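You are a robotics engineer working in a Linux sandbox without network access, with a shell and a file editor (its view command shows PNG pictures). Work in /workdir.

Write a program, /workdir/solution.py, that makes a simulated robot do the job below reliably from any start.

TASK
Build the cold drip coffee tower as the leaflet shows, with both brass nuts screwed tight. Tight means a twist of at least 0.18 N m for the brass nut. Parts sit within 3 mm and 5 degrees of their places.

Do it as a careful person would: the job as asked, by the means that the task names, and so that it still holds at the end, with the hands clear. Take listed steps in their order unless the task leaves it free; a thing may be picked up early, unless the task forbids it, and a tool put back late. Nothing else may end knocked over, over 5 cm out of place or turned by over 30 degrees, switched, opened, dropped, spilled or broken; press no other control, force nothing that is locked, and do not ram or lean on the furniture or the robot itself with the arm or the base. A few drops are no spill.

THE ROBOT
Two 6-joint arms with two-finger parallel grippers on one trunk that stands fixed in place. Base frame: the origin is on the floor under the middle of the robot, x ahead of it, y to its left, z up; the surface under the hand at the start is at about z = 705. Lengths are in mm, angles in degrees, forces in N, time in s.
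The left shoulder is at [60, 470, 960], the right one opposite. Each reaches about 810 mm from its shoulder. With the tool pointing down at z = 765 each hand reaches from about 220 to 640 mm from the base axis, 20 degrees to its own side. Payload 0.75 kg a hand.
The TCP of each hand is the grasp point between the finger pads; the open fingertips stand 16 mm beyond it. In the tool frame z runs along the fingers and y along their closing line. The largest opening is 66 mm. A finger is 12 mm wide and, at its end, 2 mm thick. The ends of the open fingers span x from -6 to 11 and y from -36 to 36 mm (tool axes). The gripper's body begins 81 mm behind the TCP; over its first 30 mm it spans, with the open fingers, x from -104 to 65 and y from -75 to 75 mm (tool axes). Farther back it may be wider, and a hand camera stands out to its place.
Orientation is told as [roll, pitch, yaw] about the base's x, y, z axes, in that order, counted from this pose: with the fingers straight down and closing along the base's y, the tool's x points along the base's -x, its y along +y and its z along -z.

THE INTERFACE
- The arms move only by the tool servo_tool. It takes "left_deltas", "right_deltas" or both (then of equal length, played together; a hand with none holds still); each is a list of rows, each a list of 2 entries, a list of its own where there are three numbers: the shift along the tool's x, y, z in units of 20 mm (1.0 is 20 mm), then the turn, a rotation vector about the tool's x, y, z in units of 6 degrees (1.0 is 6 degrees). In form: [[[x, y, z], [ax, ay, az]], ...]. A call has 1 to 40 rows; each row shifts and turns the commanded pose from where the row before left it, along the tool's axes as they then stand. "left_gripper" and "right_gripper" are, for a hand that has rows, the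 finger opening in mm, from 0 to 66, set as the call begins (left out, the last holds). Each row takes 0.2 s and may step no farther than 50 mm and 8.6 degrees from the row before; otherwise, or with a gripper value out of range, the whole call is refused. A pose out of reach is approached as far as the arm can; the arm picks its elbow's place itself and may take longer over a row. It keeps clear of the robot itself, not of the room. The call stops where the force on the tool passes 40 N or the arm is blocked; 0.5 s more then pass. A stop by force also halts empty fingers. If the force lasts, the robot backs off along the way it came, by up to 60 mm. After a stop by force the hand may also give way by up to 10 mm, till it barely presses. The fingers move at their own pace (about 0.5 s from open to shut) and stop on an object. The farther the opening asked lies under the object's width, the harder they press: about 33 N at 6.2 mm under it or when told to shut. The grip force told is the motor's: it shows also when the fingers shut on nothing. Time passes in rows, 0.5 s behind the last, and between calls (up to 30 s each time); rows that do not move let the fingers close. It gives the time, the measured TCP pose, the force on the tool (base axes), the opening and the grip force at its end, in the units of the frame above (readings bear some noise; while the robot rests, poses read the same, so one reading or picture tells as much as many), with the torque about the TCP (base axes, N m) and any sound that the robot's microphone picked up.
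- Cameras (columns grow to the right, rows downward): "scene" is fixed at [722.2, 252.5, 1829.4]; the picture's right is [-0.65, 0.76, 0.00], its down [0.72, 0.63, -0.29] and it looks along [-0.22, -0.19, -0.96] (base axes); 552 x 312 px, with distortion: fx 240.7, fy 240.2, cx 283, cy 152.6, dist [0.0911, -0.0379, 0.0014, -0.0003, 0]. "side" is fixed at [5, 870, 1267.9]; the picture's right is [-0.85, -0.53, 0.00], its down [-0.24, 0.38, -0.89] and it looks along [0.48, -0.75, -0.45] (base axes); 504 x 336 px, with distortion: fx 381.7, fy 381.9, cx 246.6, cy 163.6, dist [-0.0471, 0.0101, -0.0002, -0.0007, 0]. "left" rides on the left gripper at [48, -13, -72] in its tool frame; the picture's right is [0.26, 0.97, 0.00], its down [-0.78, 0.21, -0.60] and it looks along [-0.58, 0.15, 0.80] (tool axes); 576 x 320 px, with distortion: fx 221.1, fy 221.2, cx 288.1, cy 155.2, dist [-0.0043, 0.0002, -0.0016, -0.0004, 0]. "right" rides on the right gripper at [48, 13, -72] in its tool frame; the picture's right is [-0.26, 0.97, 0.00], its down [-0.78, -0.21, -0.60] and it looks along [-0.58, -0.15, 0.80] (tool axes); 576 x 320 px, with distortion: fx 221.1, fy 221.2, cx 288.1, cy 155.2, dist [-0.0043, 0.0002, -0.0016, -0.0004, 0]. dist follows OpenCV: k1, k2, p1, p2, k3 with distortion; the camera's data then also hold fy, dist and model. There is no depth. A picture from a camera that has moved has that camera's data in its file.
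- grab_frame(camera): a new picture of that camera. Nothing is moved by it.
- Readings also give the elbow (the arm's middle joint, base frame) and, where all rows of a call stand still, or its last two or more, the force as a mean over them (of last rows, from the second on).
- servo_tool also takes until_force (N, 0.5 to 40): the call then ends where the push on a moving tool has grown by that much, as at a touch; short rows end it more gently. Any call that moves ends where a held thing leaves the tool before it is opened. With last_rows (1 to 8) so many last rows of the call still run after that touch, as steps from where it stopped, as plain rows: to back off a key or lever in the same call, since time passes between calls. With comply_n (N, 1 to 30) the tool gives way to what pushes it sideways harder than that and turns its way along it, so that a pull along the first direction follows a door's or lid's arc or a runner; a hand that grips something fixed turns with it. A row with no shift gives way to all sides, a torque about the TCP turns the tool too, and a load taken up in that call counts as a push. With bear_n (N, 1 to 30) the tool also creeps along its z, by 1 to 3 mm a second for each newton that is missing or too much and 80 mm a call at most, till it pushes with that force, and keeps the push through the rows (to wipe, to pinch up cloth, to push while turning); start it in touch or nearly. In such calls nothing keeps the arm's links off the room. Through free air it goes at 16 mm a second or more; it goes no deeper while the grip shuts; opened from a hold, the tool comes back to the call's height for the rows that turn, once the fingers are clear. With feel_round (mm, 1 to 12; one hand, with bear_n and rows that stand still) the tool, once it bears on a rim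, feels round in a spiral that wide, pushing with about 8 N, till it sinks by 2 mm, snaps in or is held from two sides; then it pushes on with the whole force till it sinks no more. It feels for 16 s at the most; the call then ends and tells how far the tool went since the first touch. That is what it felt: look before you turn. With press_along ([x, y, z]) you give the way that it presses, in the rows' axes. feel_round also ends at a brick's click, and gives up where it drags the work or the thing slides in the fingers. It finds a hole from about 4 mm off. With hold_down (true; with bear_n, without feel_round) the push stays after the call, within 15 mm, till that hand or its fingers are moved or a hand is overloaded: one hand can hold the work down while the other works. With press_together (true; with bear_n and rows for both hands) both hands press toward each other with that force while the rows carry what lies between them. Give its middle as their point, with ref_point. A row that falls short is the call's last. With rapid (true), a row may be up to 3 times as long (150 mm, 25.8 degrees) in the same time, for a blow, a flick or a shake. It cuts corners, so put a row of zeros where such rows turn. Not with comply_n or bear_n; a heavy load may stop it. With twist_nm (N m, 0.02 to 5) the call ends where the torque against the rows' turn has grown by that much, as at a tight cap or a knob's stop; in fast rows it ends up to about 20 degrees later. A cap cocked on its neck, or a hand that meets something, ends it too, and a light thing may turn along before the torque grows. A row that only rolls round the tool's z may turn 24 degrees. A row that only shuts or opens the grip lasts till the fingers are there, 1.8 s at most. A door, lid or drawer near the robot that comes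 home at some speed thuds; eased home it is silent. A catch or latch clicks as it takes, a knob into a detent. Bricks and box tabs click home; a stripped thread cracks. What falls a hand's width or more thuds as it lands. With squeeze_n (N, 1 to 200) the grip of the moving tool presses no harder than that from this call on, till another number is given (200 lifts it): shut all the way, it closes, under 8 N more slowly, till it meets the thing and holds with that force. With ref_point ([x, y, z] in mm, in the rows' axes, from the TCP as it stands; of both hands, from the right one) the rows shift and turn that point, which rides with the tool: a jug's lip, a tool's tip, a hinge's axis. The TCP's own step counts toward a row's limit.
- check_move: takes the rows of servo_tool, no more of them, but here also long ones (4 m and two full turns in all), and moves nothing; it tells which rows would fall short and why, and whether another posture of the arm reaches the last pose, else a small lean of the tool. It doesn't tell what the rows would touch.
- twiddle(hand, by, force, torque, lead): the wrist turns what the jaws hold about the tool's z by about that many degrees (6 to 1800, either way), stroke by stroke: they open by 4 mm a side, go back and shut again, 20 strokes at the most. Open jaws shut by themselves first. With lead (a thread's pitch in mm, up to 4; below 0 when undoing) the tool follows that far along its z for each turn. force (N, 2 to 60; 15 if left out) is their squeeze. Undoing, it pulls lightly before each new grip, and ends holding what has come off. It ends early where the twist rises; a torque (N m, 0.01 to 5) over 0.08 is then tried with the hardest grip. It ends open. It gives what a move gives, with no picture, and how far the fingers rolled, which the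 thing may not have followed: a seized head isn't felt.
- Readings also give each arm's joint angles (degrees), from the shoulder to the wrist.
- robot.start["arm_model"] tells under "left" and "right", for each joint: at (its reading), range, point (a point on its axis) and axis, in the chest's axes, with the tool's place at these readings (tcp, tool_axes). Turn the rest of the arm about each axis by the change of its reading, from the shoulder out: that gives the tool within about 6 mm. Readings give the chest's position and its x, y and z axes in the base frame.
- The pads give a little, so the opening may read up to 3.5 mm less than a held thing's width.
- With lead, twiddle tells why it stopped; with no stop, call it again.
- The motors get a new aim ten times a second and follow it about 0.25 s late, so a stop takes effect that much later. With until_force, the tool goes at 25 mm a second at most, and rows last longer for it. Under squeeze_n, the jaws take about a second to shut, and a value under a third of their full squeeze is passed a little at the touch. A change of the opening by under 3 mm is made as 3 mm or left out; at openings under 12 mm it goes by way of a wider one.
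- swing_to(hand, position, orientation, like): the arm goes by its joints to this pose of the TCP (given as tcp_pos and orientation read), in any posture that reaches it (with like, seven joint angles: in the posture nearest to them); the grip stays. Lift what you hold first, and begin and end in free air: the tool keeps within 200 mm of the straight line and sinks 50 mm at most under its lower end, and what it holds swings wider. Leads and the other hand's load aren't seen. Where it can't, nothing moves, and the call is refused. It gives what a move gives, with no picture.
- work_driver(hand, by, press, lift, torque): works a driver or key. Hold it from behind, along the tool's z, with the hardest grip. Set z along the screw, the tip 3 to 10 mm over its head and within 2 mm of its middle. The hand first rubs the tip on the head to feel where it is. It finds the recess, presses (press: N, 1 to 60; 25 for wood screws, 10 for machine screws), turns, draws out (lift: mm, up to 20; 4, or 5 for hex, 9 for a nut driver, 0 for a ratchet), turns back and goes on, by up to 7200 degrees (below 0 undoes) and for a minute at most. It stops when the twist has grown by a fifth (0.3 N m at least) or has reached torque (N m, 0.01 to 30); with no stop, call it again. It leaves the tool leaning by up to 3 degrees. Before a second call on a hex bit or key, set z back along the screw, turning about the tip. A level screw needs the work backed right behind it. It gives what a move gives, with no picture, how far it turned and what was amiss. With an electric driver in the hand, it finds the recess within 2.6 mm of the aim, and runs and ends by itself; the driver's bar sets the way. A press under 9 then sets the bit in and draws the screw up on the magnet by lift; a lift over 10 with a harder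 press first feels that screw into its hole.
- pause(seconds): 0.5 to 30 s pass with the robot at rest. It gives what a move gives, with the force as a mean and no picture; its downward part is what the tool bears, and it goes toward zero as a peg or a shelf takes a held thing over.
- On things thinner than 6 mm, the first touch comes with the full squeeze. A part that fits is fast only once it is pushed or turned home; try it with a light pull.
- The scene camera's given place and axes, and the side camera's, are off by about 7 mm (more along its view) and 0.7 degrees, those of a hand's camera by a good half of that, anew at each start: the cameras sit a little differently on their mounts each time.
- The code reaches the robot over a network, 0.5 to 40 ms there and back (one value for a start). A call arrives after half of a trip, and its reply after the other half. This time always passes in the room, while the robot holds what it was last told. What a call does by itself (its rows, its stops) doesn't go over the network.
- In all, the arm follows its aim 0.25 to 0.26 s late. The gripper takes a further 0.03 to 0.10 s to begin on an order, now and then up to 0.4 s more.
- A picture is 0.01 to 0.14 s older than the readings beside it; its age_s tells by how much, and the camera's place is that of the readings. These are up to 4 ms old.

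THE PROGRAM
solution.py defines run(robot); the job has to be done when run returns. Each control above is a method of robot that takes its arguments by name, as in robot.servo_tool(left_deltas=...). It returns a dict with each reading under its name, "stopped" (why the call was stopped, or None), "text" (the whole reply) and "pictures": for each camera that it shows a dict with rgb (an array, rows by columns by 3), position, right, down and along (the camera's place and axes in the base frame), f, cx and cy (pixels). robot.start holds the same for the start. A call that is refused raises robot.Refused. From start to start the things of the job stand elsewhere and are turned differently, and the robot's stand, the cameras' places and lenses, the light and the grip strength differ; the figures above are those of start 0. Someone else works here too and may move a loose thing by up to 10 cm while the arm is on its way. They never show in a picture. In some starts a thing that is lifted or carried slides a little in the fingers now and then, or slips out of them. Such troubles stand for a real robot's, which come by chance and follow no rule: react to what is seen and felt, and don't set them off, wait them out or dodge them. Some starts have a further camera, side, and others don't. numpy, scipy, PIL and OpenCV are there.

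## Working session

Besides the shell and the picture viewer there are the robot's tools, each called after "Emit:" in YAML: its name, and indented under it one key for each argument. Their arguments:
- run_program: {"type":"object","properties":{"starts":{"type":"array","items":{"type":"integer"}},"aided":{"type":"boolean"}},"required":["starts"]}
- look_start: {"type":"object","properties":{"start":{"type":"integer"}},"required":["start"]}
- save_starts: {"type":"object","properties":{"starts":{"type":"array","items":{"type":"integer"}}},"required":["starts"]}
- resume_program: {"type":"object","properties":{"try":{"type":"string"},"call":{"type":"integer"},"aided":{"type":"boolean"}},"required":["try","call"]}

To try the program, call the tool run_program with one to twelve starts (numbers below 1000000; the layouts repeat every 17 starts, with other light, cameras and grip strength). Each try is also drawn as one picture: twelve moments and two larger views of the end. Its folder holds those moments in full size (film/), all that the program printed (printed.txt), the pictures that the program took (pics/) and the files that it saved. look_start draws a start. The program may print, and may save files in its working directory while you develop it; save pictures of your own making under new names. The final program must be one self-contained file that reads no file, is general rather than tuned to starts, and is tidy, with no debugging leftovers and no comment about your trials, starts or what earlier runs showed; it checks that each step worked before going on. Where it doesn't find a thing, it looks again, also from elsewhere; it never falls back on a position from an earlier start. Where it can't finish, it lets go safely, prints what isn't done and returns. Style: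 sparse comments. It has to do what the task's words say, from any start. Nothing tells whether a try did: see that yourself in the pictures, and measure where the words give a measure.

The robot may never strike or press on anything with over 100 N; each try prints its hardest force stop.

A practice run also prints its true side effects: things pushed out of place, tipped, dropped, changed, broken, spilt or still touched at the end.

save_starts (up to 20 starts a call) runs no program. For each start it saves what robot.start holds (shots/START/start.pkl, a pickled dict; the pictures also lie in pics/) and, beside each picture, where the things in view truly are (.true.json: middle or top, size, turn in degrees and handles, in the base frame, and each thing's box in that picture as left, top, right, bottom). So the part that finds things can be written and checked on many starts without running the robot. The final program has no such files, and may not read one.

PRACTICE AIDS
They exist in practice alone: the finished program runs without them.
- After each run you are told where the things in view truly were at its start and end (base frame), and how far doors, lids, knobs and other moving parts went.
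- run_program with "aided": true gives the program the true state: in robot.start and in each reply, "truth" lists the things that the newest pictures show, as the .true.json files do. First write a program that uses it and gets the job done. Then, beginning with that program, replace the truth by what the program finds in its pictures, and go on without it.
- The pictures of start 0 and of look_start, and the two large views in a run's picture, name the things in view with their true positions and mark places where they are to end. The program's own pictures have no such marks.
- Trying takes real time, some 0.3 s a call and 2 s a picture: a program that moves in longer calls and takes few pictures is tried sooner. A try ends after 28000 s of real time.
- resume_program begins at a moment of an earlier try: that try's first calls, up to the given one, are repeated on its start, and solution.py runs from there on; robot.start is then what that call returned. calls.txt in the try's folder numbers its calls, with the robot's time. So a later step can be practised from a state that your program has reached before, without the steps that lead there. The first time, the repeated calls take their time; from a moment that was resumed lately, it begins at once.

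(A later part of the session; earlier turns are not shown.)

```bash
cd /workdir && cat src/c_view.py src/d_fit.py src/d_locate.py
```

```text
# ---------------------------------------------------------------- pictures and self-calibration

PLAY = rad([0.03, 0.03, 0.03, 0.06, 0.05, 0.12])
# How far an arm's joint zeros, camera mount and stand may be off.
ERRORS = np.r_[rad([0.8, 0.4, 0.4, 2.5, 2, 2]), 3, 3, 3.5, rad([0.3] * 3), 5, 3, 1, rad([0.25, 0.25, 0.01])]


class View:
    """An undistorted picture of a hand camera, with the fingers masked out."""

    def __init__(self, picture, chain, told, opening):
        self.K = np.array([[picture["f"], 0, picture["cx"]], [0, picture.get("fy", picture["f"]), picture["cy"]],
                           [0, 0, 1]])
        rgb = np.ascontiguousarray(picture["rgb"], np.uint8)
        self.size = rgb.shape[1::-1]
        maps = cv2.initUndistortRectifyMap(self.K, np.array(picture.get("dist", np.zeros(5))), None, self.K,
                                           self.size, cv2.CV_32FC1)
        self.rgb = cv2.remap(rgb, *maps, cv2.INTER_CUBIC, borderMode=cv2.BORDER_REPLICATE)
        self.smooth = cv2.GaussianBlur(self.rgb.astype(np.float32), (0, 0), 0.5)
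        self.grain = 3 + 1.2 * np.median(norm(self.smooth[::4, 2:] - self.smooth[::4, :-2], axis=2)) / 2
        self.chain, self.told, self.opening = chain, told, opening
        self.play, self.hidden, self.ridges = np.zeros(6), [], None
        self.locate()

    def locate(self):
        self.T = self.fitted = self.chain.camera(self.told + self.play)
        self.tool = self.T @ inverse(self.chain.mount)
        self.free = np.zeros(self.size[::-1], np.uint8)
        self.free[2:-2, 2:-2] = 1
        for corners in finger_pieces(self.opening):
            self.paint(self.free, apply(self.tool, corners), 0)
        self.free = cv2.erode(self.free, np.ones((7, 7), np.uint8))

    def paint(self, mask, corners, value):
        """Fills the outline of a convex body."""
        c = apply(inverse(self.T), corners)
        front, back = c[c[:, 2] > 5], c[c[:, 2] <= 5]
        if len(front):
            cuts = [a + (b - a) * (a[2] - 5) / (a[2] - b[2]) for a in front for b in back]
            uv = np.vstack([front] + cuts) @ self.K.T
            hull = cv2.convexHull(np.clip(uv[:, :2] / uv[:, 2:], -2e4, 2e4).round().astype(np.int32))
            cv2.fillConvexPoly(mask, hull, value)

    def project(self, points, T=None):
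        T = self.T if T is None else T
        c = (points - T[:3, 3]) @ T[:3, :3]
        depth = np.maximum(c[..., 2], 1e-3)
        return c[..., :2] / depth[..., None] * self.K[[0, 1], [0, 1]] + self.K[:2, 2], depth

    def rays(self, uv):
        return np.c_[uv, np.ones(len(uv))] @ np.linalg.inv(self.K).T @ self.T[:3, :3].T

    def sees(self, uv):
        u = np.clip(uv[..., 0] + 0.5, 0, self.size[0] - 1).astype(int)
        v = np.clip(uv[..., 1] + 0.5, 0, self.size[1] - 1).astype(int)
        return self.free[v, u] > 0

    def joint_map(self):
        return self.chain.jacobian(self.told + self.play + self.chain.offsets, self.T[:3, 3])


def table_features(view, step=1.3, half=420):
    """SIFT features of the picture laid flat on the table: pixels, places and descriptors."""
    middle = view.T[:3, 3] + view.T[:3, 2] * 200
    axis = np.arange(-half, half, step)
    grid = np.stack([*np.meshgrid(middle[0] + axis, middle[1] + axis), np.full((len(axis),) * 2, TABLE)], -1)
    uv, depth = view.project(grid)
    usable = view.sees(uv) & (depth > 50) & (norm(grid - view.T[:3, 3], axis=-1) < 620) & (grid[..., 0] > 170)
    tint = cv2.remap(cv2.GaussianBlur(view.smooth, (0, 0), 2), uv.astype(np.float32), None, cv2.INTER_LINEAR)
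    usable &= tint[..., 0] - tint[..., 2] > 0.07 * tint.sum(2)
    grey = cv2.GaussianBlur(view.rgb.astype(np.float32).sum(2), (0, 0), 0.5)
    flat = cv2.remap(np.log(grey + 60), uv.astype(np.float32), None, cv2.INTER_CUBIC, borderMode=cv2.BORDER_REPLICATE)
    flat = np.uint8(128 + 127 * np.tanh(7 * (flat - cv2.GaussianBlur(flat, (0, 0), 10))))
    sift = cv2.SIFT_create(1500, contrastThreshold=0.02, edgeThreshold=14, enable_precise_upscale=True)
    spots = {k.pt: k for k in sift.detect(flat, cv2.erode(usable.astype(np.uint8), np.ones((11, 11))))}
    for k in spots.values():
        k.angle = 0
    keys, words = sift.compute(flat, list(spots.values()))
    if len(keys) < 10:
        return None
    places = np.array([k.pt for k in keys]) * step - half + middle[:2]
    pixels = view.project(np.c_[places, np.full(len(places), TABLE)])[0]
    return pixels, places, np.sqrt(words / (words.sum(1, keepdims=True) + 1e-6))


def table_matches(views):
    """Matched pixels for each pair of views, and which of them surely lie on the table, not the floor."""
    features = [table_features(v) for v in views]
    matches = []
    for (i, a), (j, b) in itertools.combinations([f for f in enumerate(features) if f[1]], 2):
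        near = (abs(a[1][:, None, 0] - b[1][:, 0]) < 110) & (abs(a[1][:, None, 1] - b[1][:, 1]) < 110)
        gap = np.sqrt(np.maximum(2 - 2 * (a[2] @ b[2].T) * near, 0))
        best, two = gap.argmin(1), np.partition(gap, 1, axis=1)[:, :2]
        mine = np.flatnonzero((two[:, 0] < 0.85 * two[:, 1]) & (gap.argmin(0)[best] == np.arange(len(best))))
        here, there = a[1][mine], b[1][best[mine]]
        sure = (abs((here + there) / 2 - [540, -80]) < [180, 610]).all(1)
        agree = cv2.findHomography(here[sure], there[sure], cv2.RANSAC, 1.8)[1] if sure.sum() >= 10 else None
        sure[sure] = agree is not None and agree.sum() >= 9 and agree.ravel() > 0
        if len(mine) >= 8:
            matches.append((i, j, a[0][mine], b[0][best[mine]], sure))
    return matches


def on_table(view, uv, height):
    """Where pixels meet the table, how that moves with the camera and the table, and its covariance."""
    d = view.rays(uv)
    reach = (height - view.T[2, 3]) / d[:, 2]
    along = (np.eye(3) - d[:, :, None] / d[:, 2, None, None] * EZ)[:, :2]
    slope = np.concatenate([along, -along @ cross_matrices(d * reach[:, None])], 2)
    blur = along @ view.T[:3, :2] * (0.5 * reach / view.K[0, 0])[:, None, None]
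    return view.T[:2, 3] + d[:, :2] * reach[:, None], slope, d[:, :2] / d[:, 2:], blur @ blur.transpose(0, 2, 1)


def own_fingers(views):
    """The median of one camera's pictures, in which only its fingers stay sharp, and their edges."""
    view = copy.copy(views[0])
    view.smooth, view.free = np.median([v.smooth for v in views], axis=0), np.ones_like(view.free)
    edges = FINGER_EDGES + [0, view.opening / 2, 0]
    return view, Body("fingers", np.eye(4), Shape(wires=np.vstack([edges, edges * [1, -1, 1]])))


def finger_terms(view, fingers, reach):
    """The normal equations that the fingers' edges give for the camera's mount."""
    mount = view.chain.mount
    points, uv, normal, slope = outline(fingers, view, mount, [])
    places, strengths = crossings(view, uv, normal, reach)
    J = np.c_[slope, np.cross(points - mount[:3, 3], slope)]
    w = 2 * strengths[:, 0] / (1 + (4 * places[:, 0] / reach) ** 2)
    return J.T * w @ J, J.T * w @ places[:, 0]


def calibrate(chains, views):
    """Finds the arms' errors from the table's grain; gives the matches per view."""
    matches = table_matches(views)
    fingers = [own_fingers([v for v in views if v.chain is chain]) for chain in chains]
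    n, first = len(views), 18 * len(chains)
    sigma = np.r_[np.tile(ERRORS, len(chains)), np.tile(PLAY, n), 1.5]
    x = np.zeros(len(sigma))
    for turn in range(17):
        H, g, counts = np.zeros((6 * n + 1,) * 2), np.zeros(6 * n + 1), np.zeros(n, int)
        for i, j, a, b, sure in matches:
            if turn < 9 and not sure.any():
                continue
            A, B = on_table(views[i], a, TABLE + x[-1]), on_table(views[j], b, TABLE + x[-1])
            white = np.linalg.inv(np.linalg.cholesky(A[3] + B[3]))
            r = (white @ (A[0] - B[0])[:, :, None])[:, :, 0]
            J = white @ np.concatenate([A[1], -B[1], (A[2] - B[2])[:, :, None]], 2)
            miss = norm(r, axis=1)
            w = np.repeat((sure | (turn >= 9)) * (1 + (miss / max(1.5, 120 * 0.6 ** turn)) ** 2) ** -2 / 4, 2)
            J, cols = J.reshape(-1, 13), np.r_[6 * i:6 * i + 6, 6 * j:6 * j + 6, 6 * n]
            H[np.ix_(cols, cols)] += J.T * w @ J
            g[cols] += J.T * w @ r.ravel()
            counts[[i, j]] += (miss < 2).sum()
        G = np.zeros((6 * n + 1, len(x)))
        G[-1, -1] = 1
        for i, view in enumerate(views):
            rows, k = slice(6 * i, 6 * i + 6), 18 * chains.index(view.chain)
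            G[rows, k:k + 6] = G[rows, first + 6 * i:first + 6 * i + 6] = view.joint_map()
            G[rows, k + 6:k + 12] = np.kron(np.eye(2), view.tool[:3, :3])
            G[rows, k + 12:k + 18] = np.eye(6)
            G[6 * i:6 * i + 3, k + 15:k + 18] = cross_matrices((view.chain.shoulder - view.T[:3, 3])[None])[0]
        H, g = G.T @ H @ G + np.diag(sigma ** -2), G.T @ g + x / sigma ** 2
        for k, own in enumerate(fingers if turn > 9 else []):
            mount = slice(18 * k + 6, 18 * k + 12)
            terms = finger_terms(*own, max(3, 49 - 3.5 * turn))
            H[mount, mount] += terms[0]
            g[mount] += terms[1]
        x -= np.linalg.solve(H, g)
        for chain, (zeros, mount, stand) in zip(chains, x[:first].reshape(-1, 3, 6).copy()):
            chain.offsets, chain.mount, chain.stand = zeros, nudged(chain.told_mount, mount), nudged(chain.told_stand, stand)
        for i, view in enumerate(views):
            view.play = x[first + 6 * i:first + 6 * i + 6].copy()
            view.locate()
    calibrate.info = (x, np.sqrt(np.diag(np.linalg.inv(H))))  # DEV
    return counts


# ---------------------------------------------------------------- fitting shapes to picture edges

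SWAY = rad([0.15, 0.15, 0.15, 0.2, 0.2, 0.4])
DICE = np.random.default_rng(0)


def freedom(bodies, shift, turn, axes=np.eye(3), pivot=None):
    """How bodies may be off together (mm and degrees, one sigma), as twists about each one's origin."""
    pivot = bodies[0].middle if pivot is None else pivot
    turns, used = axes * rad(turn), np.r_[shift, turn] > 0
    return {b: np.block([[axes * shift, np.cross(turns.T, b.T[:3, 3] - pivot).T], [np.zeros((3, 3)), turns]])[:, used]
            for b in bodies}


def outline(body, view, T, blockers, gap=3.0):
    """The body's visible edge points: places, pixels, normals and how they move per millimetre."""
    points, steps = body.shape.edges(apply(inverse(body.T), T[:3, 3]))
    points, steps = apply(body.T, points), steps @ body.T[:3, :3].T
    uv, depth = view.project(points, T)
    along = view.project(points + steps * 0.1, T)[0] - uv
    keep = view.sees(uv) & (depth > 15)
    keep &= np.diff(np.cumsum(keep * np.minimum(10 * norm(along, axis=1), gap)) // gap, prepend=0) > 0
    for other in blockers:
        keep[keep] = ~other.blocks(points[keep], T[:3, 3])
    uv, normal = uv[keep], unit(along[keep])[:, ::-1] * [1, -1]
    slope = np.c_[normal * view.K[[0, 1], [0, 1]], -((uv - view.K[:2, 2]) * normal).sum(1)] / depth[keep, None]
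    return points[keep], uv, normal, slope @ T[:3, :3].T


def crossings(view, uv, normal, reach):
    """The strongest picture edges along each normal: offsets in pixels and strengths from 0 to 1."""
    offsets = np.arange(-reach - 1.5, reach + 1.6, 0.5)
    across = normal[:, ::-1] * [1, -1]
    at = uv[:, None, None] + offsets[:, None] * normal[:, None, None] + \
        np.array([-1.5, 0, 1.5])[:, None, None] * across[:, None, None]
    strip = cv2.remap(view.smooth, at.reshape(len(uv), -1, 2).astype(np.float32), None, cv2.INTER_CUBIC,
                      borderMode=cv2.BORDER_REPLICATE).reshape(len(uv), 3, -1, 3)
    change = strip[:, :, 3:] - strip[:, :, :-3]
    g = norm(change.mean(1), axis=2) / 1.5
    askew = norm(change[:, 0] - change[:, 2], axis=2) / 3
    a, b, c = g[:, :-2], g[:, 1:-1], g[:, 2:]
    place = offsets[2:-3] + 0.25 + 0.25 * (a - c) / np.minimum(a - 2 * b + c, -1e-6)
    strength = b * b / (b * b + view.grain ** 2 + 3 * askew[:, 1:-1] ** 2)
    strength *= (b > a) & (b >= c) & view.sees(at[:, 1, 2:-3])
    top = np.argsort(-strength, axis=1)[:, :2 + int(reach // 3)]
    return np.take_along_axis(place, top, 1), np.take_along_axis(strength, top, 1)


def snap(d, places, strengths, width):
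    pull = strengths * np.exp(-0.5 * ((places - d[..., None]) / width) ** 2)
    return pull.max(-1), places[np.arange(len(places)), pull.argmax(-1)]


def settle(J, places, strengths, x0, starts, widths):
    """Moves each start to the nearest good agreement of edges and prior; gives the best and its covariance."""
    x, eye = starts, np.eye(J.shape[1])
    for width in widths:
        pull, target = snap(x @ J.T, places, strengths, width)
        weighted = (pull ** 2 / (pull + 0.15) / (1.5 * width) ** 2)[:, None, :] * J.T
        H = weighted @ J + eye
        x = np.linalg.solve(H, weighted @ target[:, :, None] - x0[:, None])[:, :, 0]
    best = np.argmax(snap(x @ J.T, places, strengths, widths[-1])[0].sum(1) - 0.7 * ((x + x0) ** 2).sum(1))
    return x[best], np.linalg.inv(H[best])


def promising(J, places, strengths, x0, reach, keep=14):
    """Draws poses from the prior and keeps those that lie on most edges."""
    steps = np.arange(-reach - 2, reach + 3, dtype=np.float32)
    table = snap(np.tile(steps[:, None], len(J)), places, strengths, 2.0)[0]
    table[[0, -1]] = table.mean()
    x = DICE.normal(size=(2400, J.shape[1])) * DICE.uniform(0.3, 1.3, (2400, 1))
    x[0] = 0
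    for spread in (0.2, 0):
        index = np.clip(x @ J.T + reach + 2.5, 0, len(steps) - 1).astype(int)
        merit = table[index, np.arange(len(J))].sum(1) - 0.7 * ((x + x0) ** 2).sum(1)
        x = x[np.argsort(-merit)[:60]]
        if spread:
            x = np.vstack([x] + [x + DICE.normal(size=x.shape) * spread for _ in range(15)])
    return x[:keep]


def fit(freedoms, views, others=(), reach=10, fixed=(), gap=3.0):
    """Fits bodies to the views within their freedoms; all but the fixed views may sway a little.

    Each body gets its score (the share of its edges found), the number of edge points seen and its covariance.
    Gives the score of all together.
    """
    ends = np.cumsum([0] + [next(iter(f.values())).shape[1] for f in freedoms] + [6 * (v not in fixed) for v in views])
    n, x, modes = ends[len(freedoms)], np.zeros(ends[-1]), {}
    for k, group in enumerate(freedoms):
        for body, twists in group.items():
            modes.setdefault(body, np.zeros((6, len(x))))[:, ends[k]:ends[k + 1]] = twists
            body.score, body.seen, body.spread = 0.0, 0, np.eye(6) * 1e4
    sways = [np.zeros((6, len(x))) for _ in views]
    for k, (view, sway) in enumerate(zip(views, sways), len(freedoms)):
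        if view not in fixed:
            sway[:, ends[k]:ends[k + 1]] = view.joint_map() * SWAY
    origins, blockers = {b: b.T for b in modes}, list(modes) + [b for b in others if b not in modes]
    for stage, span in enumerate((reach, 4, 3)):
        found, cameras = [], [nudged(view.T, sway @ x) for view, sway in zip(views, sways)]
        for (i, body), (view, sway, T) in itertools.product(enumerate(modes), zip(views, sways, cameras)):
            points, uv, normal, slope = outline(body, view, T, blockers + view.hidden, gap * (1.5 if span > 4 else 1))
            if len(uv) > 3:
                J = np.c_[slope, np.cross(points - body.T[:3, 3], slope)] @ modes[body] \
                    - np.c_[slope, np.cross(points - T[:3, 3], slope)] @ sway
                found.append((J, *crossings(view, uv, normal, span), np.full(len(uv), i)))
        if not found:
            return 0.0
        J, places, strengths, owner = map(np.concatenate, zip(*found))
        if span > 4:
            few = slice(None, None, len(J) // 500 + 1)
            part = J[few, :n], places[few], strengths[few], x[:n]
            x[:n] += settle(*part, promising(*part, span), (2.5, 2, 1.5, 1.2))[0]
        else:
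            step, cover = settle(J, places, strengths, x, np.zeros((1, len(x))),
                                 (1.6, 1.3, 1, 0.8) if stage < 2 else (0.9, 0.7, 0.6))
            x += step
            pull = snap(J @ step, places, strengths, 0.9)[0]
            for i, (body, twists) in enumerate(modes.items()):
                body.seen = int((owner == i).sum())
                body.score = pull[owner == i].sum() / (body.seen + 5)
                body.spread = twists @ cover @ twists.T
        for body, twists in modes.items():
            body.T = nudged(origins[body], twists @ x)
    for view, sway in zip(views, sways):
        view.fitted = nudged(view.T, sway @ x)
    return pull.sum() / (len(pull) + 5)


# ---------------------------------------------------------------- searching for a pose

def ridges(view):
    """How much each pixel stands out as an edge, for eight directions of its normal."""
    if view.ridges is None:
        dx, dy = (cv2.Sobel(view.smooth, -1, 1 - k, k, ksize=1, scale=0.5) for k in (0, 1))
        xx, xy, yy = (dx * dx).sum(2), (dx * dy).sum(2), (dy * dy).sum(2)
        maps = []
        for a in np.arange(8) * np.pi / 8:
            across = np.float32(xx * np.cos(a) ** 2 + xy * np.sin(2 * a) + yy * np.sin(a) ** 2)
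            edge = np.float32(across / (across + view.grain ** 2 + 3 * (xx + yy - across)))
            maps.append(cv2.GaussianBlur(edge, (0, 0), 0.6) - cv2.GaussianBlur(edge, (0, 0), 4))
        view.ridges = np.int8(np.clip(maps, -1, 1) * 120) * np.int8(view.free)
    return view.ridges


def sweep(bodies, views, others, offsets):
    """The offset at which the bodies' outlines lie best on edges, with its merit."""
    total, count = np.zeros(len(offsets)), 20
    for view, body in itertools.product(views, bodies):
        _, uv, normal, _ = outline(body, view, view.T, bodies + others + view.hidden, 4.5)
        shifts = view.project(body.middle + offsets)[0] - view.project(body.middle)[0]
        u, v = (np.clip(np.float32(uv[:, k] + 0.5) + np.float32(shifts[:, k, None]), 0, view.size[k] - 1).astype(np.int32)
                for k in (0, 1))
        direction = np.round(np.arctan2(normal[:, 1], normal[:, 0]) * 8 / np.pi).astype(int) % 8
        total += ridges(view)[direction, v, u].sum(1) / 120
        count += len(uv)
    return total.max() / count ** 0.75, offsets[total.argmax()]


def lattice(half, step, heights=(0,)):
    axis = np.arange(-(half // step), half // step + 1) * step
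    return np.array(list(itertools.product(axis, axis, heights)), float)


def best_views(views, point, count):
    """The nearest views that show a point."""
    probes = point + lattice(20, 20)
    showing = [(norm(v.T[:3, 3] - point) / share, v) for v in views
               if (share := v.sees(v.project(probes)[0]).mean()) > 0.3]
    return [v for _, v in sorted(showing, key=lambda s: s[0])[:count]]


def leanings(*tilts):
    """Orientations tilted by these angles toward all sides."""
    return [rz(a) @ ry(rad(tilt)) for tilt in tilts
            for a in np.linspace(0, 2 * np.pi, max(1, round(26 * np.sin(rad(tilt)))), endpoint=False)]


def resting(kind, place, R):
    """The part with its middle over a place and its lowest point on the table."""
    shape = SHAPES[kind]
    return pose([*(place[:2] - R[:2] @ shape.middle), TABLE - (shape.corners @ R[2]).min()], R)


def lowest(body):
    return apply(body.T, body.shape.corners)[:, 2].min()


def near(body, others):
    return [b for b in others if b.kind != "board" and norm((b.middle - body.middle)[:2]) < 90 + b.shape.radius]


def locate(kind, place, turns, views, others, half=12):
    """The part that fits the views best near a place, in one of these orientations or close to it."""
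    views = best_views(views, np.r_[place[:2], TABLE + 25], 9)
    others = near(Body(kind, resting(kind, place, turns[0])), others)
    offsets, trials = lattice(half, 2, (0, 4.5, 9)), []
    for R in turns:
        body = Body(kind, resting(kind, place, R))
        merit, offset = sweep([body], views[:6], others, offsets)
        trials.append((merit, shifted(body.T, offset)))
    found = [Body(kind, T) for _, T in sorted(trials, key=lambda t: -t[0])[:3]]
    turn = {"shelf": (6, 1.5, 2), "base": (0.2, 0.2, 2), "board": (0.1, 0.1, 1.5)}.get(kind, (5, 5, 0))
    for body in found:
        fit([freedom([body], (2, 2, 2), turn, body.T[:3, :3])], views, others, 6, views)
        afloat = max(abs(lowest(body) - TABLE - 4.5) - 7, 0)
        evidence = body.seen ** 1.1 / (body.seen + min(1.8 * body.shape.radius, 90))
        body.merit = body.score * evidence - 0.02 * afloat - 0.06 * (body.tilt > 1)
    return max(found, key=lambda b: b.merit)
```

```bash
cd /workdir && cat src/d_mosaic.py && ls tools dev ck runs && cat tools/load.py
```

```text
# ---------------------------------------------------------------- finding the things

PITCH = 2.5
PLAN = np.stack(np.meshgrid(np.arange(170, 860, PITCH), np.arange(-800, 800, PITCH), indexing="ij"), -1)


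def tones(rgb):
    """Lightness, redness and blueness, as logarithms."""
    r, g, b = np.moveaxis(np.log(rgb + 12), -1, 0)
    return np.stack([(r + g + b) / 3, r - g, b - g], -1)


def laid_flat(view, plan, z):
    """The view's colours at the plan's points at a height, and the weight of each."""
    points = np.dstack([plan, np.full(plan.shape[:2], z)])
    uv, depth = view.project(points)
    weight = view.sees(uv) * (depth > 50) * np.clip((680 - norm(points - view.T[:3, 3], axis=2)) / 250, 0, 1)
    return cv2.remap(view.smooth, uv.astype(np.float32), None, cv2.INTER_LINEAR), weight.astype(np.float32)


def wood_tone(views):
    flats = [laid_flat(view, PLAN[76:200:3, 90:530:3], TABLE) for view in views]
    seen = tones(np.vstack([rgb[weight > 0] for rgb, weight in flats]))
    return np.median(seen[seen[:, 1] - seen[:, 2] > 0.3], axis=0)


def mosaic(views, plan, z):
    """The views laid over each other at a height: tones, counted from the wood's, and edge directions."""
    total, weights = np.zeros((*plan.shape[:2], 5), np.float32), np.zeros(plan.shape[:2], np.float32)
    for view in views:
        rgb, weight = laid_flat(view, plan, z)
        image = tones(rgb) - view.chain.wood
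        dx, dy = (cv2.Sobel(image, -1, k, 1 - k, scale=1 / 8) / TONE_SPREAD for k in (0, 1))
        xx, xy, yy = (dx * dx).sum(2), (dx * dy).sum(2), (dy * dy).sum(2)
        total += np.dstack([image, np.dstack([xx - yy, 2 * xy]) / (xx + yy + 0.15)[..., None]]) * weight[..., None]
        weights += weight
    return np.where(weights[..., None] > 0.2, total / (weights[..., None] + 1e-6), np.nan)


# kind: its tones in the mosaic, the radius of its spot, the heights of that spot, the heights of its rim
LOOKS = {"board": ([(-0.06, -0.31, 0.37), (0.3, -0.25, 0.25)], 0, [9], []),
         "base": ([(-0.09, -0.06, 0.17)], 0, [25], []),
         "tank": ([(0.04, -0.48, 0.59)], 27.5, [33], [71, 80]),
         "cup": ([(0, -0.59, 0.07)], 26, [33], [62, 71]),
         "jar": ([(-0.11, 0.05, -0.09)], 27.5, [33], [62, 71]),
         "lid": ([(-0.75, -0.28, 0.3)], 28, [17], [12, 17, 25]),
         "spreader": ([(0.46, -0.29, 0.33)], 27, [17], [17, 25]),
         "strainer": ([(0.05, -0.28, 0.31)], 27, [17], [17, 25]),
         "filter": ([(0.1, -0.26, 0.31)], 23, [9], [4, 12]),
         "shelf": ([(-0.06, -0.07, 0.17)], 0, [17], []),
         "sleeve": ([(-0.27, -0.02, -0.36)], 9, [60, 12], []),
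         "valve": ([(-0.2, -0.02, -0.3)], 6, [95, 12], []),
         "nut": ([(-0.25, -0.06, -0.41)], 13.5, [17], [17, 25])}
TONE_SPREAD = np.float32([0.16, 0.06, 0.055])


def likeness(image, kind):
    return np.nan_to_num(np.max([1 / (1 + (((image[..., :3] - np.float32(tone)) / TONE_SPREAD) ** 2).sum(-1) / 6) ** 2
                                 for tone in LOOKS[kind][0]], axis=0)).astype(np.float32)


def spot_map(image, kind):
    """How much each place looks like a round spot of the kind's tones, and how much like its tones alone."""
    r = LOOKS[kind][1] / PITCH
    image = np.nan_to_num(image[..., :3])
    inner, outer = cv2.GaussianBlur(image, (0, 0), 0.35 * r), cv2.GaussianBlur(image, (0, 0), 0.15 * r)
    steps = [np.round((1.3 * r + 1) * rz(a)[:2, 0]).astype(int) for a in np.arange(16) * np.pi / 8]
    contrast = np.sort([(((np.roll(outer, step, (0, 1)) - inner) / TONE_SPREAD) ** 2).sum(2) for step in steps], axis=0)
    like = likeness(inner, kind)
    return like * (contrast / (contrast + 1.5))[2:7].mean(0), like


def ring_map(image, radius):
    """How well edges run round each place at this radius."""
    x, y = np.mgrid[-15:16, -15:16] * PITCH
    band, twice = np.exp(-0.5 * ((np.hypot(x, y) - radius) / 1.5) ** 2), 2 * np.arctan2(y, x)
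    return sum(cv2.filter2D(np.nan_to_num(image[..., k]), -1, np.float32(band * wave / band.sum()))
               for k, wave in ((3, np.cos(twice)), (4, np.sin(twice))))


def plate_map(image, kind):
    """How well the kind's rectangle covers its tones at each place, and at which turn."""
    dx, dy = SHAPES[kind].plates[0][:2]
    half = int(np.hypot(dx, dy) / PITCH) + 8
    grid = np.dstack(np.mgrid[-half:half + 1, -half:half + 1]) * PITCH
    like, turns, maps = likeness(image, kind), rad(np.arange(0, 180, 4)), []
    for turn in turns:
        beyond = (abs(grid @ rz(turn)[:2, :2]) - [dx, dy]).max(2)
        inside, rim = beyond < 0, abs(beyond - 8) < 6
        maps.append(cv2.filter2D(like, -1, np.float32(inside / inside.sum() - 0.8 * rim / rim.sum()),
                                 borderType=cv2.BORDER_CONSTANT))
    return np.max(maps, axis=0), turns[np.argmax(maps, axis=0)]


def proposals(kind, plan, image_at, taken):
    """The likeliest places for a kind, each with its turn and likeness, away from the bodies that have taken theirs."""
    _, radius, heights, rims = LOOKS[kind]
    if radius:
        strength, like = np.max([spot_map(image_at(z), kind) for z in heights], axis=0)
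        turn = 0 * like
        if rims:
            strength = 0.25 * strength + np.max([ring_map(image_at(z), radius) for z in rims], axis=0).clip(0) * like ** 0.5
    else:
        strength, turn = plate_map(image_at(heights[0]), kind)
        like = strength.copy()
    while True:
        k = np.unravel_index(strength.argmax(), strength.shape)
        if strength[k] <= 0.01:
            return
        strength[norm(plan - plan[k], axis=2) < (18 if radius else SHAPES[kind].plates[0][1] * 1.2)] = 0
        if not any(covers(b, plan[k]) for b in taken if b.kind != "board" or kind == "board"):
            yield plan[k], turn[k], like[k]


def covers(body, place):
    """Whether a place lies within the body's outline, seen from above."""
    corners = apply(body.T, body.shape.corners)[:, :2]
    return cv2.pointPolygonTest(cv2.convexHull(np.float32(corners)), tuple(map(float, place[:2])), False) > 0


def clashes(a, b):
    return a.shape.distance(apply(inverse(a.T) @ b.T, b.shape.fixed[::3, :3])).min() < -5 or \
        norm(a.middle - b.middle) < 12


def stood_up(body, views, others):
    """The body standing level on the table or a board, if that fits the pictures as well."""
    if body.tilt > rad(16):
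        return body
    raised = body.kind not in ("base", "board") and any(covers(b, body.middle) for b in others if b.kind == "board")
    level = Body(body.kind, pose([*body.middle[:2], TABLE + 9 * raised], levelled(body.T)[:3, :3]))
    views = best_views(views, body.middle, 9)
    fit([freedom([level], (1.5, 1.5, 1.2), (0, 0, 1.0 * bool(body.shape.plates)))], views, near(body, others), 6, views)
    return level if level.score > body.score - 0.025 else body


def search(kind, plan, image_at, views, others, count):
    """The bodies of a kind that fit the pictures best, as many as wanted and found."""
    places = list(itertools.islice(proposals(kind, plan, image_at, others), 2 * count + 3))
    found = []
    for turns in (leanings(0, 12, 24), leanings(38, 52, 66, 80, 94, 180)):
        for place, turn, like in places:
            if not any(b.merit > SURE and covers(b, place) for b in found):
                found.append(locate(kind, place, [rz(turn)] if SHAPES[kind].plates else turns, views, others))
                found[-1].merit += 0.6 * like
        best = []
        for body in sorted(found, key=lambda b: -b.merit):
            if not any(clashes(b, body) for b in best + others if (b.kind == "board") == (kind == "board")):
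                best.append(body)
        best = best[:count]
        if SHAPES[kind].plates or len(best) == count and best[-1].merit > SURE:
            break
    search.log.append((kind, [round(b.merit, 2) for b in best], sorted([round(b.merit, 2) for b in found if b not in best and not any(norm(b.middle - c.middle) < 30 for c in best)])[-1:]))  # DEV
    return [b for b in best if b.merit > UNSURE]


search.log = []  # DEV
SURE, LIKELY, UNSURE = 1.4, 1.2, 0.9


def find(kinds, views, known, plan=PLAN):
    """Finds things of these kinds among the known ones."""
    image_at = functools.cache(lambda z: mosaic(views, plan, TABLE + z))
    found = []
    for kind in LOOKS:
        if kind in kinds:
            found += search(kind, plan, image_at, views, known + found, kinds.count(kind))
    for k, body in enumerate(found):
        others = known + found[:k] + found[k + 1:]
        found[k] = stood_up(locate(body.kind, body.middle, [body.T[:3, :3]], views, others, 4), views, others)
        found[k].merit = body.merit
    return found
ck:
M0.pkl
M1.pkl
M10.pkl
M11.pkl
M12.pkl
M13.pkl
M14.pkl
M15.pkl
M16.pkl
M2.pkl
M3.pkl
M4.pkl
M5.pkl
M6.pkl
M7.pkl
M8.pkl
M9.pkl
cal0.pkl
cal1.pkl
cal10.pkl
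cal11.pkl
cal12.pkl
cal13.pkl
cal14.pkl
cal15.pkl
cal16.pkl
cal2.pkl
cal3.pkl
cal4.pkl
cal5.pkl
cal6.pkl
cal7.pkl
cal8.pkl
cal9.pkl
cell0.pkl
found0.pkl
found1.pkl
found10.pkl
found11.pkl
found12.pkl
found13.pkl
found14.pkl
found15.pkl
found16.pkl
found2.pkl
found3.pkl
found4.pkl
found5.pkl
found6.pkl
found7.pkl
found8.pkl
found9.pkl
keepout.pkl
meas0.pkl
meas1.pkl
meas10.pkl
meas11.pkl
meas12.pkl
meas13.pkl
meas14.pkl
meas15.pkl
meas16.pkl
meas2.pkl
meas3.pkl
meas4.pkl
meas5.pkl
meas6.pkl
meas7.pkl
meas8.pkl
meas9.pkl
true0.pkl
true1.pkl
true10.pkl
true11.pkl
true12.pkl
true13.pkl
true14.pkl
true15.pkl
true16.pkl
true2.pkl
true3.pkl
true4.pkl
true5.pkl
true6.pkl
true7.pkl
true8.pkl
true9.pkl

dev:
c1.py
full.py
p1.py
p2.py
p3.py
p4.py
p5.py
probe_lib.py
q1.py
q2.py
q3.py
q4.py
q5.py
q6.py
q7.py
q8.py
q9.py
rec.py
s1.py

runs:
002_start6
003_start13
004_start13
005_start13
006_start13
007_start13
008_start13
009_start13
010_start13
011_start13
011_start20
011_start3
012_start0
012_start1
012_start2
012_start3
012_start4
012_start5
013_start0
013_start5
014_start0
015_start0
016_start0
017_start0
018_start0
019_start0
020_start0
021_start0
022_start0
023_start0
024_start0
025_start0
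026_start10
026_start11
026_start12
026_start13
026_start14
026_start15
026_start16
026_start6
026_start7
026_start8
026_start9
027_start0
028_start27
028_start29
028_start34
028_start35
028_start37
028_start38
028_start40
028_start47
029_start38

tools:
an1.py
an2.py
an3.py
an4.py
ba.py
cam.py
ed.py
kin.py
lay.py
load.py
meas.py
mkcal.py
mkcell.py
mktrue.py
mont.py
seat.py
tba.py
tfind.py
tri_finger.py
up.py
import pickle,glob,os,sys,time
os.environ['OMP_NUM_THREADS']='1';os.environ['OPENBLAS_NUM_THREADS']='1'
import numpy as np
for f in sorted(glob.glob('/workdir/src/[a-y]_*.py')): exec(compile(open(f).read(),f,'exec'))
np.set_printoptions(precision=2,suppress=True,linewidth=220)
def old_views(run,pick=None):
    D=pickle.load(open(f'/workdir/runs/{run}/log.pkl','rb'));C={h:Chain(D['start'],h) for h in('left','right')}
    P=[l for l in D['log'] if l['kind']=='pic' and l['cam'] in C]
    V=[View(l['pic'],C[l['cam']],C[l['cam']].read(l['read'],l['cam']),l['read'][l['cam']+'_opening']) for l in (P if pick is None else [P[i] for i in pick])]
    return D,C,V
def show_cal():
    x,s=calibrate.info
    for k in(0,12): print(' off',deg(x[k:k+6]),'+-',deg(s[k:k+6]),'mount',x[k+6:k+9],deg(x[k+9:k+12]),'+-',s[k+6:k+9],deg(s[k+9:k+12]))
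    print(' play rms',deg(x[24:-1].reshape(-1,6).std(0)),'table',x[-1].round(2),s[-1].round(2))
def mont(ims,name,cols=4):
    ims=list(ims)
    while len(ims)%cols: ims.append(ims[0]*0)
    cv2.imwrite(name,np.vstack([np.hstack(ims[k:k+cols]) for k in range(0,len(ims),cols)])[:,:,::-1])
def draw(view,bodies,T=None,scale=4,crop=None,others=(),pad=14,size=None,gamma=1,dots=True):
    T=view.T if T is None else T
    U=[outline(b,view,T,list(bodies)+list(others)+list(getattr(view,'hidden',[])),2.)[1] for b in bodies];A=np.vstack(U)
    if crop is None or len(A)==0: l,t,r,b=0,0,*view.size
    if crop is True and len(A):
        c=(A.min(0)+A.max(0))/2;h=(A.max(0)-A.min(0)).max()/2+pad;l,t=c-h;r,b=c+h
    elif crop is not None and crop is not True: l,t,r,b=crop
    if size: scale=size/(r-l)
    M=np.array([[scale,0,-l*scale],[0,scale,-t*scale]],float)
    src=view.rgb if gamma==1 else (255*(view.rgb/255.)**gamma).astype(np.uint8)
    im=cv2.warpAffine(src,M,(size,size) if size else (int((r-l)*scale),int((b-t)*scale)),flags=cv2.INTER_CUBIC)
    if dots:
      for k,u in enumerate(U):
        for p in (u-[l,t])*scale: cv2.circle(im,(int(p[0]*8),int(p[1]*8)),8,[(255,0,255),(0,255,0),(0,0,255),(255,0,0),(0,255,255)][k%5],-1,cv2.LINE_AA,3)
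    return im
def run4():
    D,C,V=old_views('004_start13');cal=pickle.load(open('/workdir/runs/004_start13/cal.pkl','rb'))
    for c,(o,m) in zip(C.values(),cal[-2:]): c.offsets,c.mount=o,m
    for v,p in zip(V,cal): v.play=p;v.locate()
    return D,C,V
KIND={'amber jar':'jar','jar strainer':'strainer','grounds cup':'cup','stemmed filter':'filter','drip spreader':'spreader','water tank':'tank','needle valve':'valve','tank lid':'lid','tower shelf':'shelf','brass sleeve':'sleeve','brass nut':'nut','drip tower base':'base','glassware board':'board','tower parts board':'board'}
def true_body(t):
    k=KIND[t['name']];return Body(k,pose([t['centre'][0],t['centre'][1],t['centre'][2]-t['size'][2]/2 if k!='board' else 705],rz(rad(t['yaw']))))
def read_log(run):
    f=open(glob.glob(f'/workdir/runs/{run}*/log.pkl')[0] if not os.path.exists(f'/workdir/runs/{run}/log.pkl') else f'/workdir/runs/{run}/log.pkl','rb');S=pickle.load(f);L=[]
    while True:
        try:L.append(pickle.load(f))
        except Exception:break
    return S,L
def log_views(run,n=None):
    S,L=read_log(run);C={h:Chain(S,h) for h in('left','right')};last=S;V=[];TR={}
    for name,k,r in L:
        if isinstance(r,str):continue
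        if 'time' in r:last=r
        if name=='grab_frame' and k['camera'] in C:
            h=k['camera'];V.append(View(r['pictures'][h],C[h],C[h].read(last,h),last[h+'_opening']));V[-1].truth=r.get('truth')
            for t in r.get('truth',[]):
                if t['name'] in KIND: TR[t['name'],tuple(np.round(np.array(t['centre'])/10))]=t
            if len(V)==n:break
    return S,C,V,list(TR.values())
def check_truth(V,TR,kinds=('tank','strainer','shelf','cup','sleeve','filter','lid','spreader','base')):
    B=[true_body(t) for t in TR];o=[]
    for b,tt in zip(B,TR):
        if tt['tilt'] or b.kind not in kinds:continue
        vs=sorted([v for v in V if v.sees(v.project(b.middle[None])[0])[0]],key=lambda v:norm(v.T[:3,3]-b.middle))[:12]
        m=b.middle;fit([freedom([b],(3,3,3),(.3,.3,1))],vs,B);o.append(f'{b.kind[:3]}{b.middle-m}'.replace('  ',' '))
    print('  ',*o)
exec(compile(open('/workdir/dev/rec.py').read(),'rec','exec'))
def offline_cell(run,cls=None):
    S,C,V,TR=log_views(run);_,L=read_log(run)
    class Fake: start=S
    r=Recorder.__new__(Recorder);r.__dict__.update(start=S)
    cell=(cls or Cell)(r);V=V[:12]+V[16:28] if len(V)==32 else V[:24]
    for v in V: v.chain=cell.arms[v.chain is C['right']]
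    cell.views=V;f=f'/workdir/runs/{run}/M.pkl'
    global table_matches
    tm=table_matches
    if not os.path.exists(f): pickle.dump(tm(V),open(f,'wb'))
    table_matches=lambda v:pickle.load(open(f,'rb'))
    cell.counts=calibrate(cell.arms,V);table_matches=tm
    last=[x for x in L if not isinstance(x[2],str) and 'time' in x[2]][-1][2]
    for a in cell.arms:a.note(last)
    return cell,TR
def meridian(v,b,cam=None,s=.12,wide=36,x0=0,zr=None,gamma=.75):
    cam=v.T if cam is None else cam
    e=apply(inverse(b.T),cam[:3,3])-[x0,0,0];side=unit(np.cross(EZ,e));z0,z1=zr or (-4,b.shape.height+4)
    U,W=np.meshgrid(np.arange(-wide,wide,s),np.arange(z1,z0,-s));pts=U[...,None]*side+W[...,None]*EZ+[x0,0,0]
    im=cv2.remap((255*(v.rgb/255.)**gamma).astype(np.uint8),v.project(apply(b.T,pts),cam)[0].astype(np.float32),None,cv2.INTER_CUBIC)
    o=im.copy()
    for a in range(-wide//5*5+5,wide,5):
        x=int((a+wide)/s);cv2.line(o,(x,0),(x,im.shape[0]),(0,255,0) if a%10 else (255,0,0),1)
        if a%10==0:cv2.putText(im,str(a),(x+2,12),0,.4,(0,0,255))
    for a in range(int(z0)//5*5+5,int(z1),5):
        y=int((z1-a)/s);cv2.line(o,(0,y),(im.shape[1],y),(0,255,0) if a%10 else (255,0,0),1)
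        if a%10==0:cv2.putText(im,str(a),(2,y-2),0,.4,(0,0,255))
    return cv2.addWeighted(im,.7,o,.3,0),e
def rowimg(ims):
    h=max(i.shape[0] for i in ims);return np.hstack([np.pad(i,((0,h-i.shape[0]),(0,4),(0,0))) for i in ims])
def colimg(ims,name):
    w=max(i.shape[1] for i in ims);cv2.imwrite(name,np.vstack([np.pad(i,((0,4),(0,w-i.shape[1]),(0,0))) for i in ims])[:,:,::-1])
def hough(pairs,R,Z,s=.25,x0=0,vis=True):
    r,z=np.meshgrid(R,Z);H=np.zeros(r.shape);N=H+1e-9
    for v,b in pairs:
        g=[cv2.Sobel(v.smooth,-1,1-k,k,ksize=1) for k in(0,1)];eye=apply(inverse(b.T),v.T[:3,3]);h=np.zeros(r.shape);n=h.copy()
        for a in np.linspace(0,2*np.pi,60,endpoint=False):
            P=np.stack([x0+r*np.cos(a),r*np.sin(a),z],-1);uv=v.project(apply(b.T,P))[0];t=unit(v.project(apply(b.T,P+[-.1*np.sin(a),.1*np.cos(a),0]))[0]-uv)
            gx,gy=[cv2.remap(x,uv.astype(np.float32),None,cv2.INTER_LINEAR) for x in g]
            m=norm(gx*t[...,1:]-gy*t[...,:1],axis=2);w=v.sees(uv)*1.
            if vis: w*=~b.shape.blocks(P.reshape(-1,3),eye,1.5).reshape(r.shape)
            h+=w*np.sqrt(m);n+=w
        H+=h;N+=n
    return H/(N+12)
def heat(H,R,Z,sh,px=10,x0=0):
    s=R[1]-R[0];k=px*s;im=cv2.applyColorMap(np.uint8(255*np.clip((H/H.max()-.25)/.75,0,1)),cv2.COLORMAP_INFERNO)[::-1,:,::-1]
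    im=cv2.resize(np.ascontiguousarray(im),None,fx=k,fy=k,interpolation=cv2.INTER_CUBIC)
    for r,z,x in sh.rings:
        if x==x0:cv2.drawMarker(im,(int((r-R[0]+s/2)*px),int((Z[-1]-z+s/2)*px)),(0,255,255),0,7)
    return im
def peaks(H,R,Z,n=9):
    from scipy.ndimage import maximum_filter
    i,j=np.nonzero(H==maximum_filter(H,7));o=np.argsort(-H[i,j])[:n]
    return ' '.join(f'({R[j[k]]:.1f},{Z[i[k]]:.1f}|{H[i[k],j[k]]:.1f})' for k in o)
def kept(run,k): return load(glob.glob(f'/workdir/runs/{run}*/kept{k:04d}.pkl')[0])
def show_kept(run,ks,name,scale=1.5,cols=2,crop=None):
    ims=[]
    for k in ks:
        n,V,B,O=kept(run,k)
        for v in V:
            im=draw(v,B,v.fitted,scale,crop,O,gamma=.8);cv2.putText(im,f'{k} call {n} {v.chain.name}',(5,18),0,.6,(255,255,0),2);ims.append(im)
    mont(ims,name,cols)
def lag_data(run):
    S,L=read_log(run);cell=load('ck/cell0.pkl');out=[];aim={};hist={}
    for n,(name,k,r) in enumerate(L):
        if isinstance(r,str):continue
        for a in cell.arms:
            h=a.name
            if name=='swing_to' and k['hand']==h:
                o=rad(k['orientation']);aim[h]=pose(k['position'],rz(o[2])@ry(o[1])@rx(o[0])@ry(np.pi));hist[h]=[]
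            if name=='servo_tool' and h+'_deltas' in k and h in aim:
                qs=[]
                for s,t in k[h+'_deltas']:
                    aim[h]=aim[h]@pose(np.array(s)*20,rot(rad(np.array(t)*6)));qs.append(a.ik(aim[h]))
                if any(q is None for q in qs): continue
                q=a.read(r,h);out.append(dict(n=n,arm=h,q=q,cmd=np.array(qs),aim=aim[h],T=a.fk(q),load=a.load(q),r=r))
    return out
def survey_run(s): return f'012_start{s}' if s<6 else f'026_start{s}'
def truth(s):
    import json
    T={}
    for f in glob.glob(f'/workdir/shots/{s%17}/pics/*.true.json'):
        for t in json.load(open(f))['things']:
            if t['name'] in KIND: T[t['name'],tuple(t['centre'])]=t
    return list(T.values())
def cached_calibrate(s,cell):
    global table_matches
    f=f'/workdir/ck/M{s}.pkl';tm=table_matches
    if not os.path.exists(f): pickle.dump(tm(cell.views),open(f,'wb'))
    M=pickle.load(open(f,'rb'));table_matches=lambda v:M
    c=calibrate(cell.arms,cell.views);table_matches=tm;return c,M
def raw_cell(s,cls=None):
    S,C,V,TR=log_views(survey_run(s));_,L=read_log(survey_run(s))
    r=Recorder.__new__(Recorder);r.__dict__.update(start=S)
    cell=(cls or Builder)(r);V=V[:12]+V[16:28] if len(V)==32 else V[:24]
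    for v in V: v.chain=cell.arms[v.chain is C['right']]
    cell.views=V
    last=[x for x in L if not isinstance(x[2],str) and 'time' in x[2]][-1][2]
    for a in cell.arms:a.note(last)
    return cell,TR
def cal_error(cell,TR):
    B=[true_body(t) for t in TR];E=[]
    for b,tt in zip(B,TR):
        if tt['tilt'] or b.kind not in ('tank','strainer','shelf','cup','sleeve','lid','spreader','base','nut'):continue
        for arm in cell.arms:
            b=true_body(tt)
            vs=sorted([v for v in cell.views if v.chain is arm and v.sees(v.project(b.middle[None])[0])[0] and norm(v.T[:3,3]-b.middle)<480],key=lambda v:norm(v.T[:3,3]-b.middle))[:8]
            if len(vs)<3: continue
            m=b.middle;fit([freedom([b],(4,4,4),(.3,.3,1))],vs,[x for x in B if norm(x.middle-m)>1]);E.append(np.r_[b.middle-m,b.score])
    E=np.array(E);return f'err mean {E[:,:3].mean(0)} sd {E[:,:3].std(0)} max {abs(E[:,:3]).max(0)} score {E[:,3].mean():.2f}'
```

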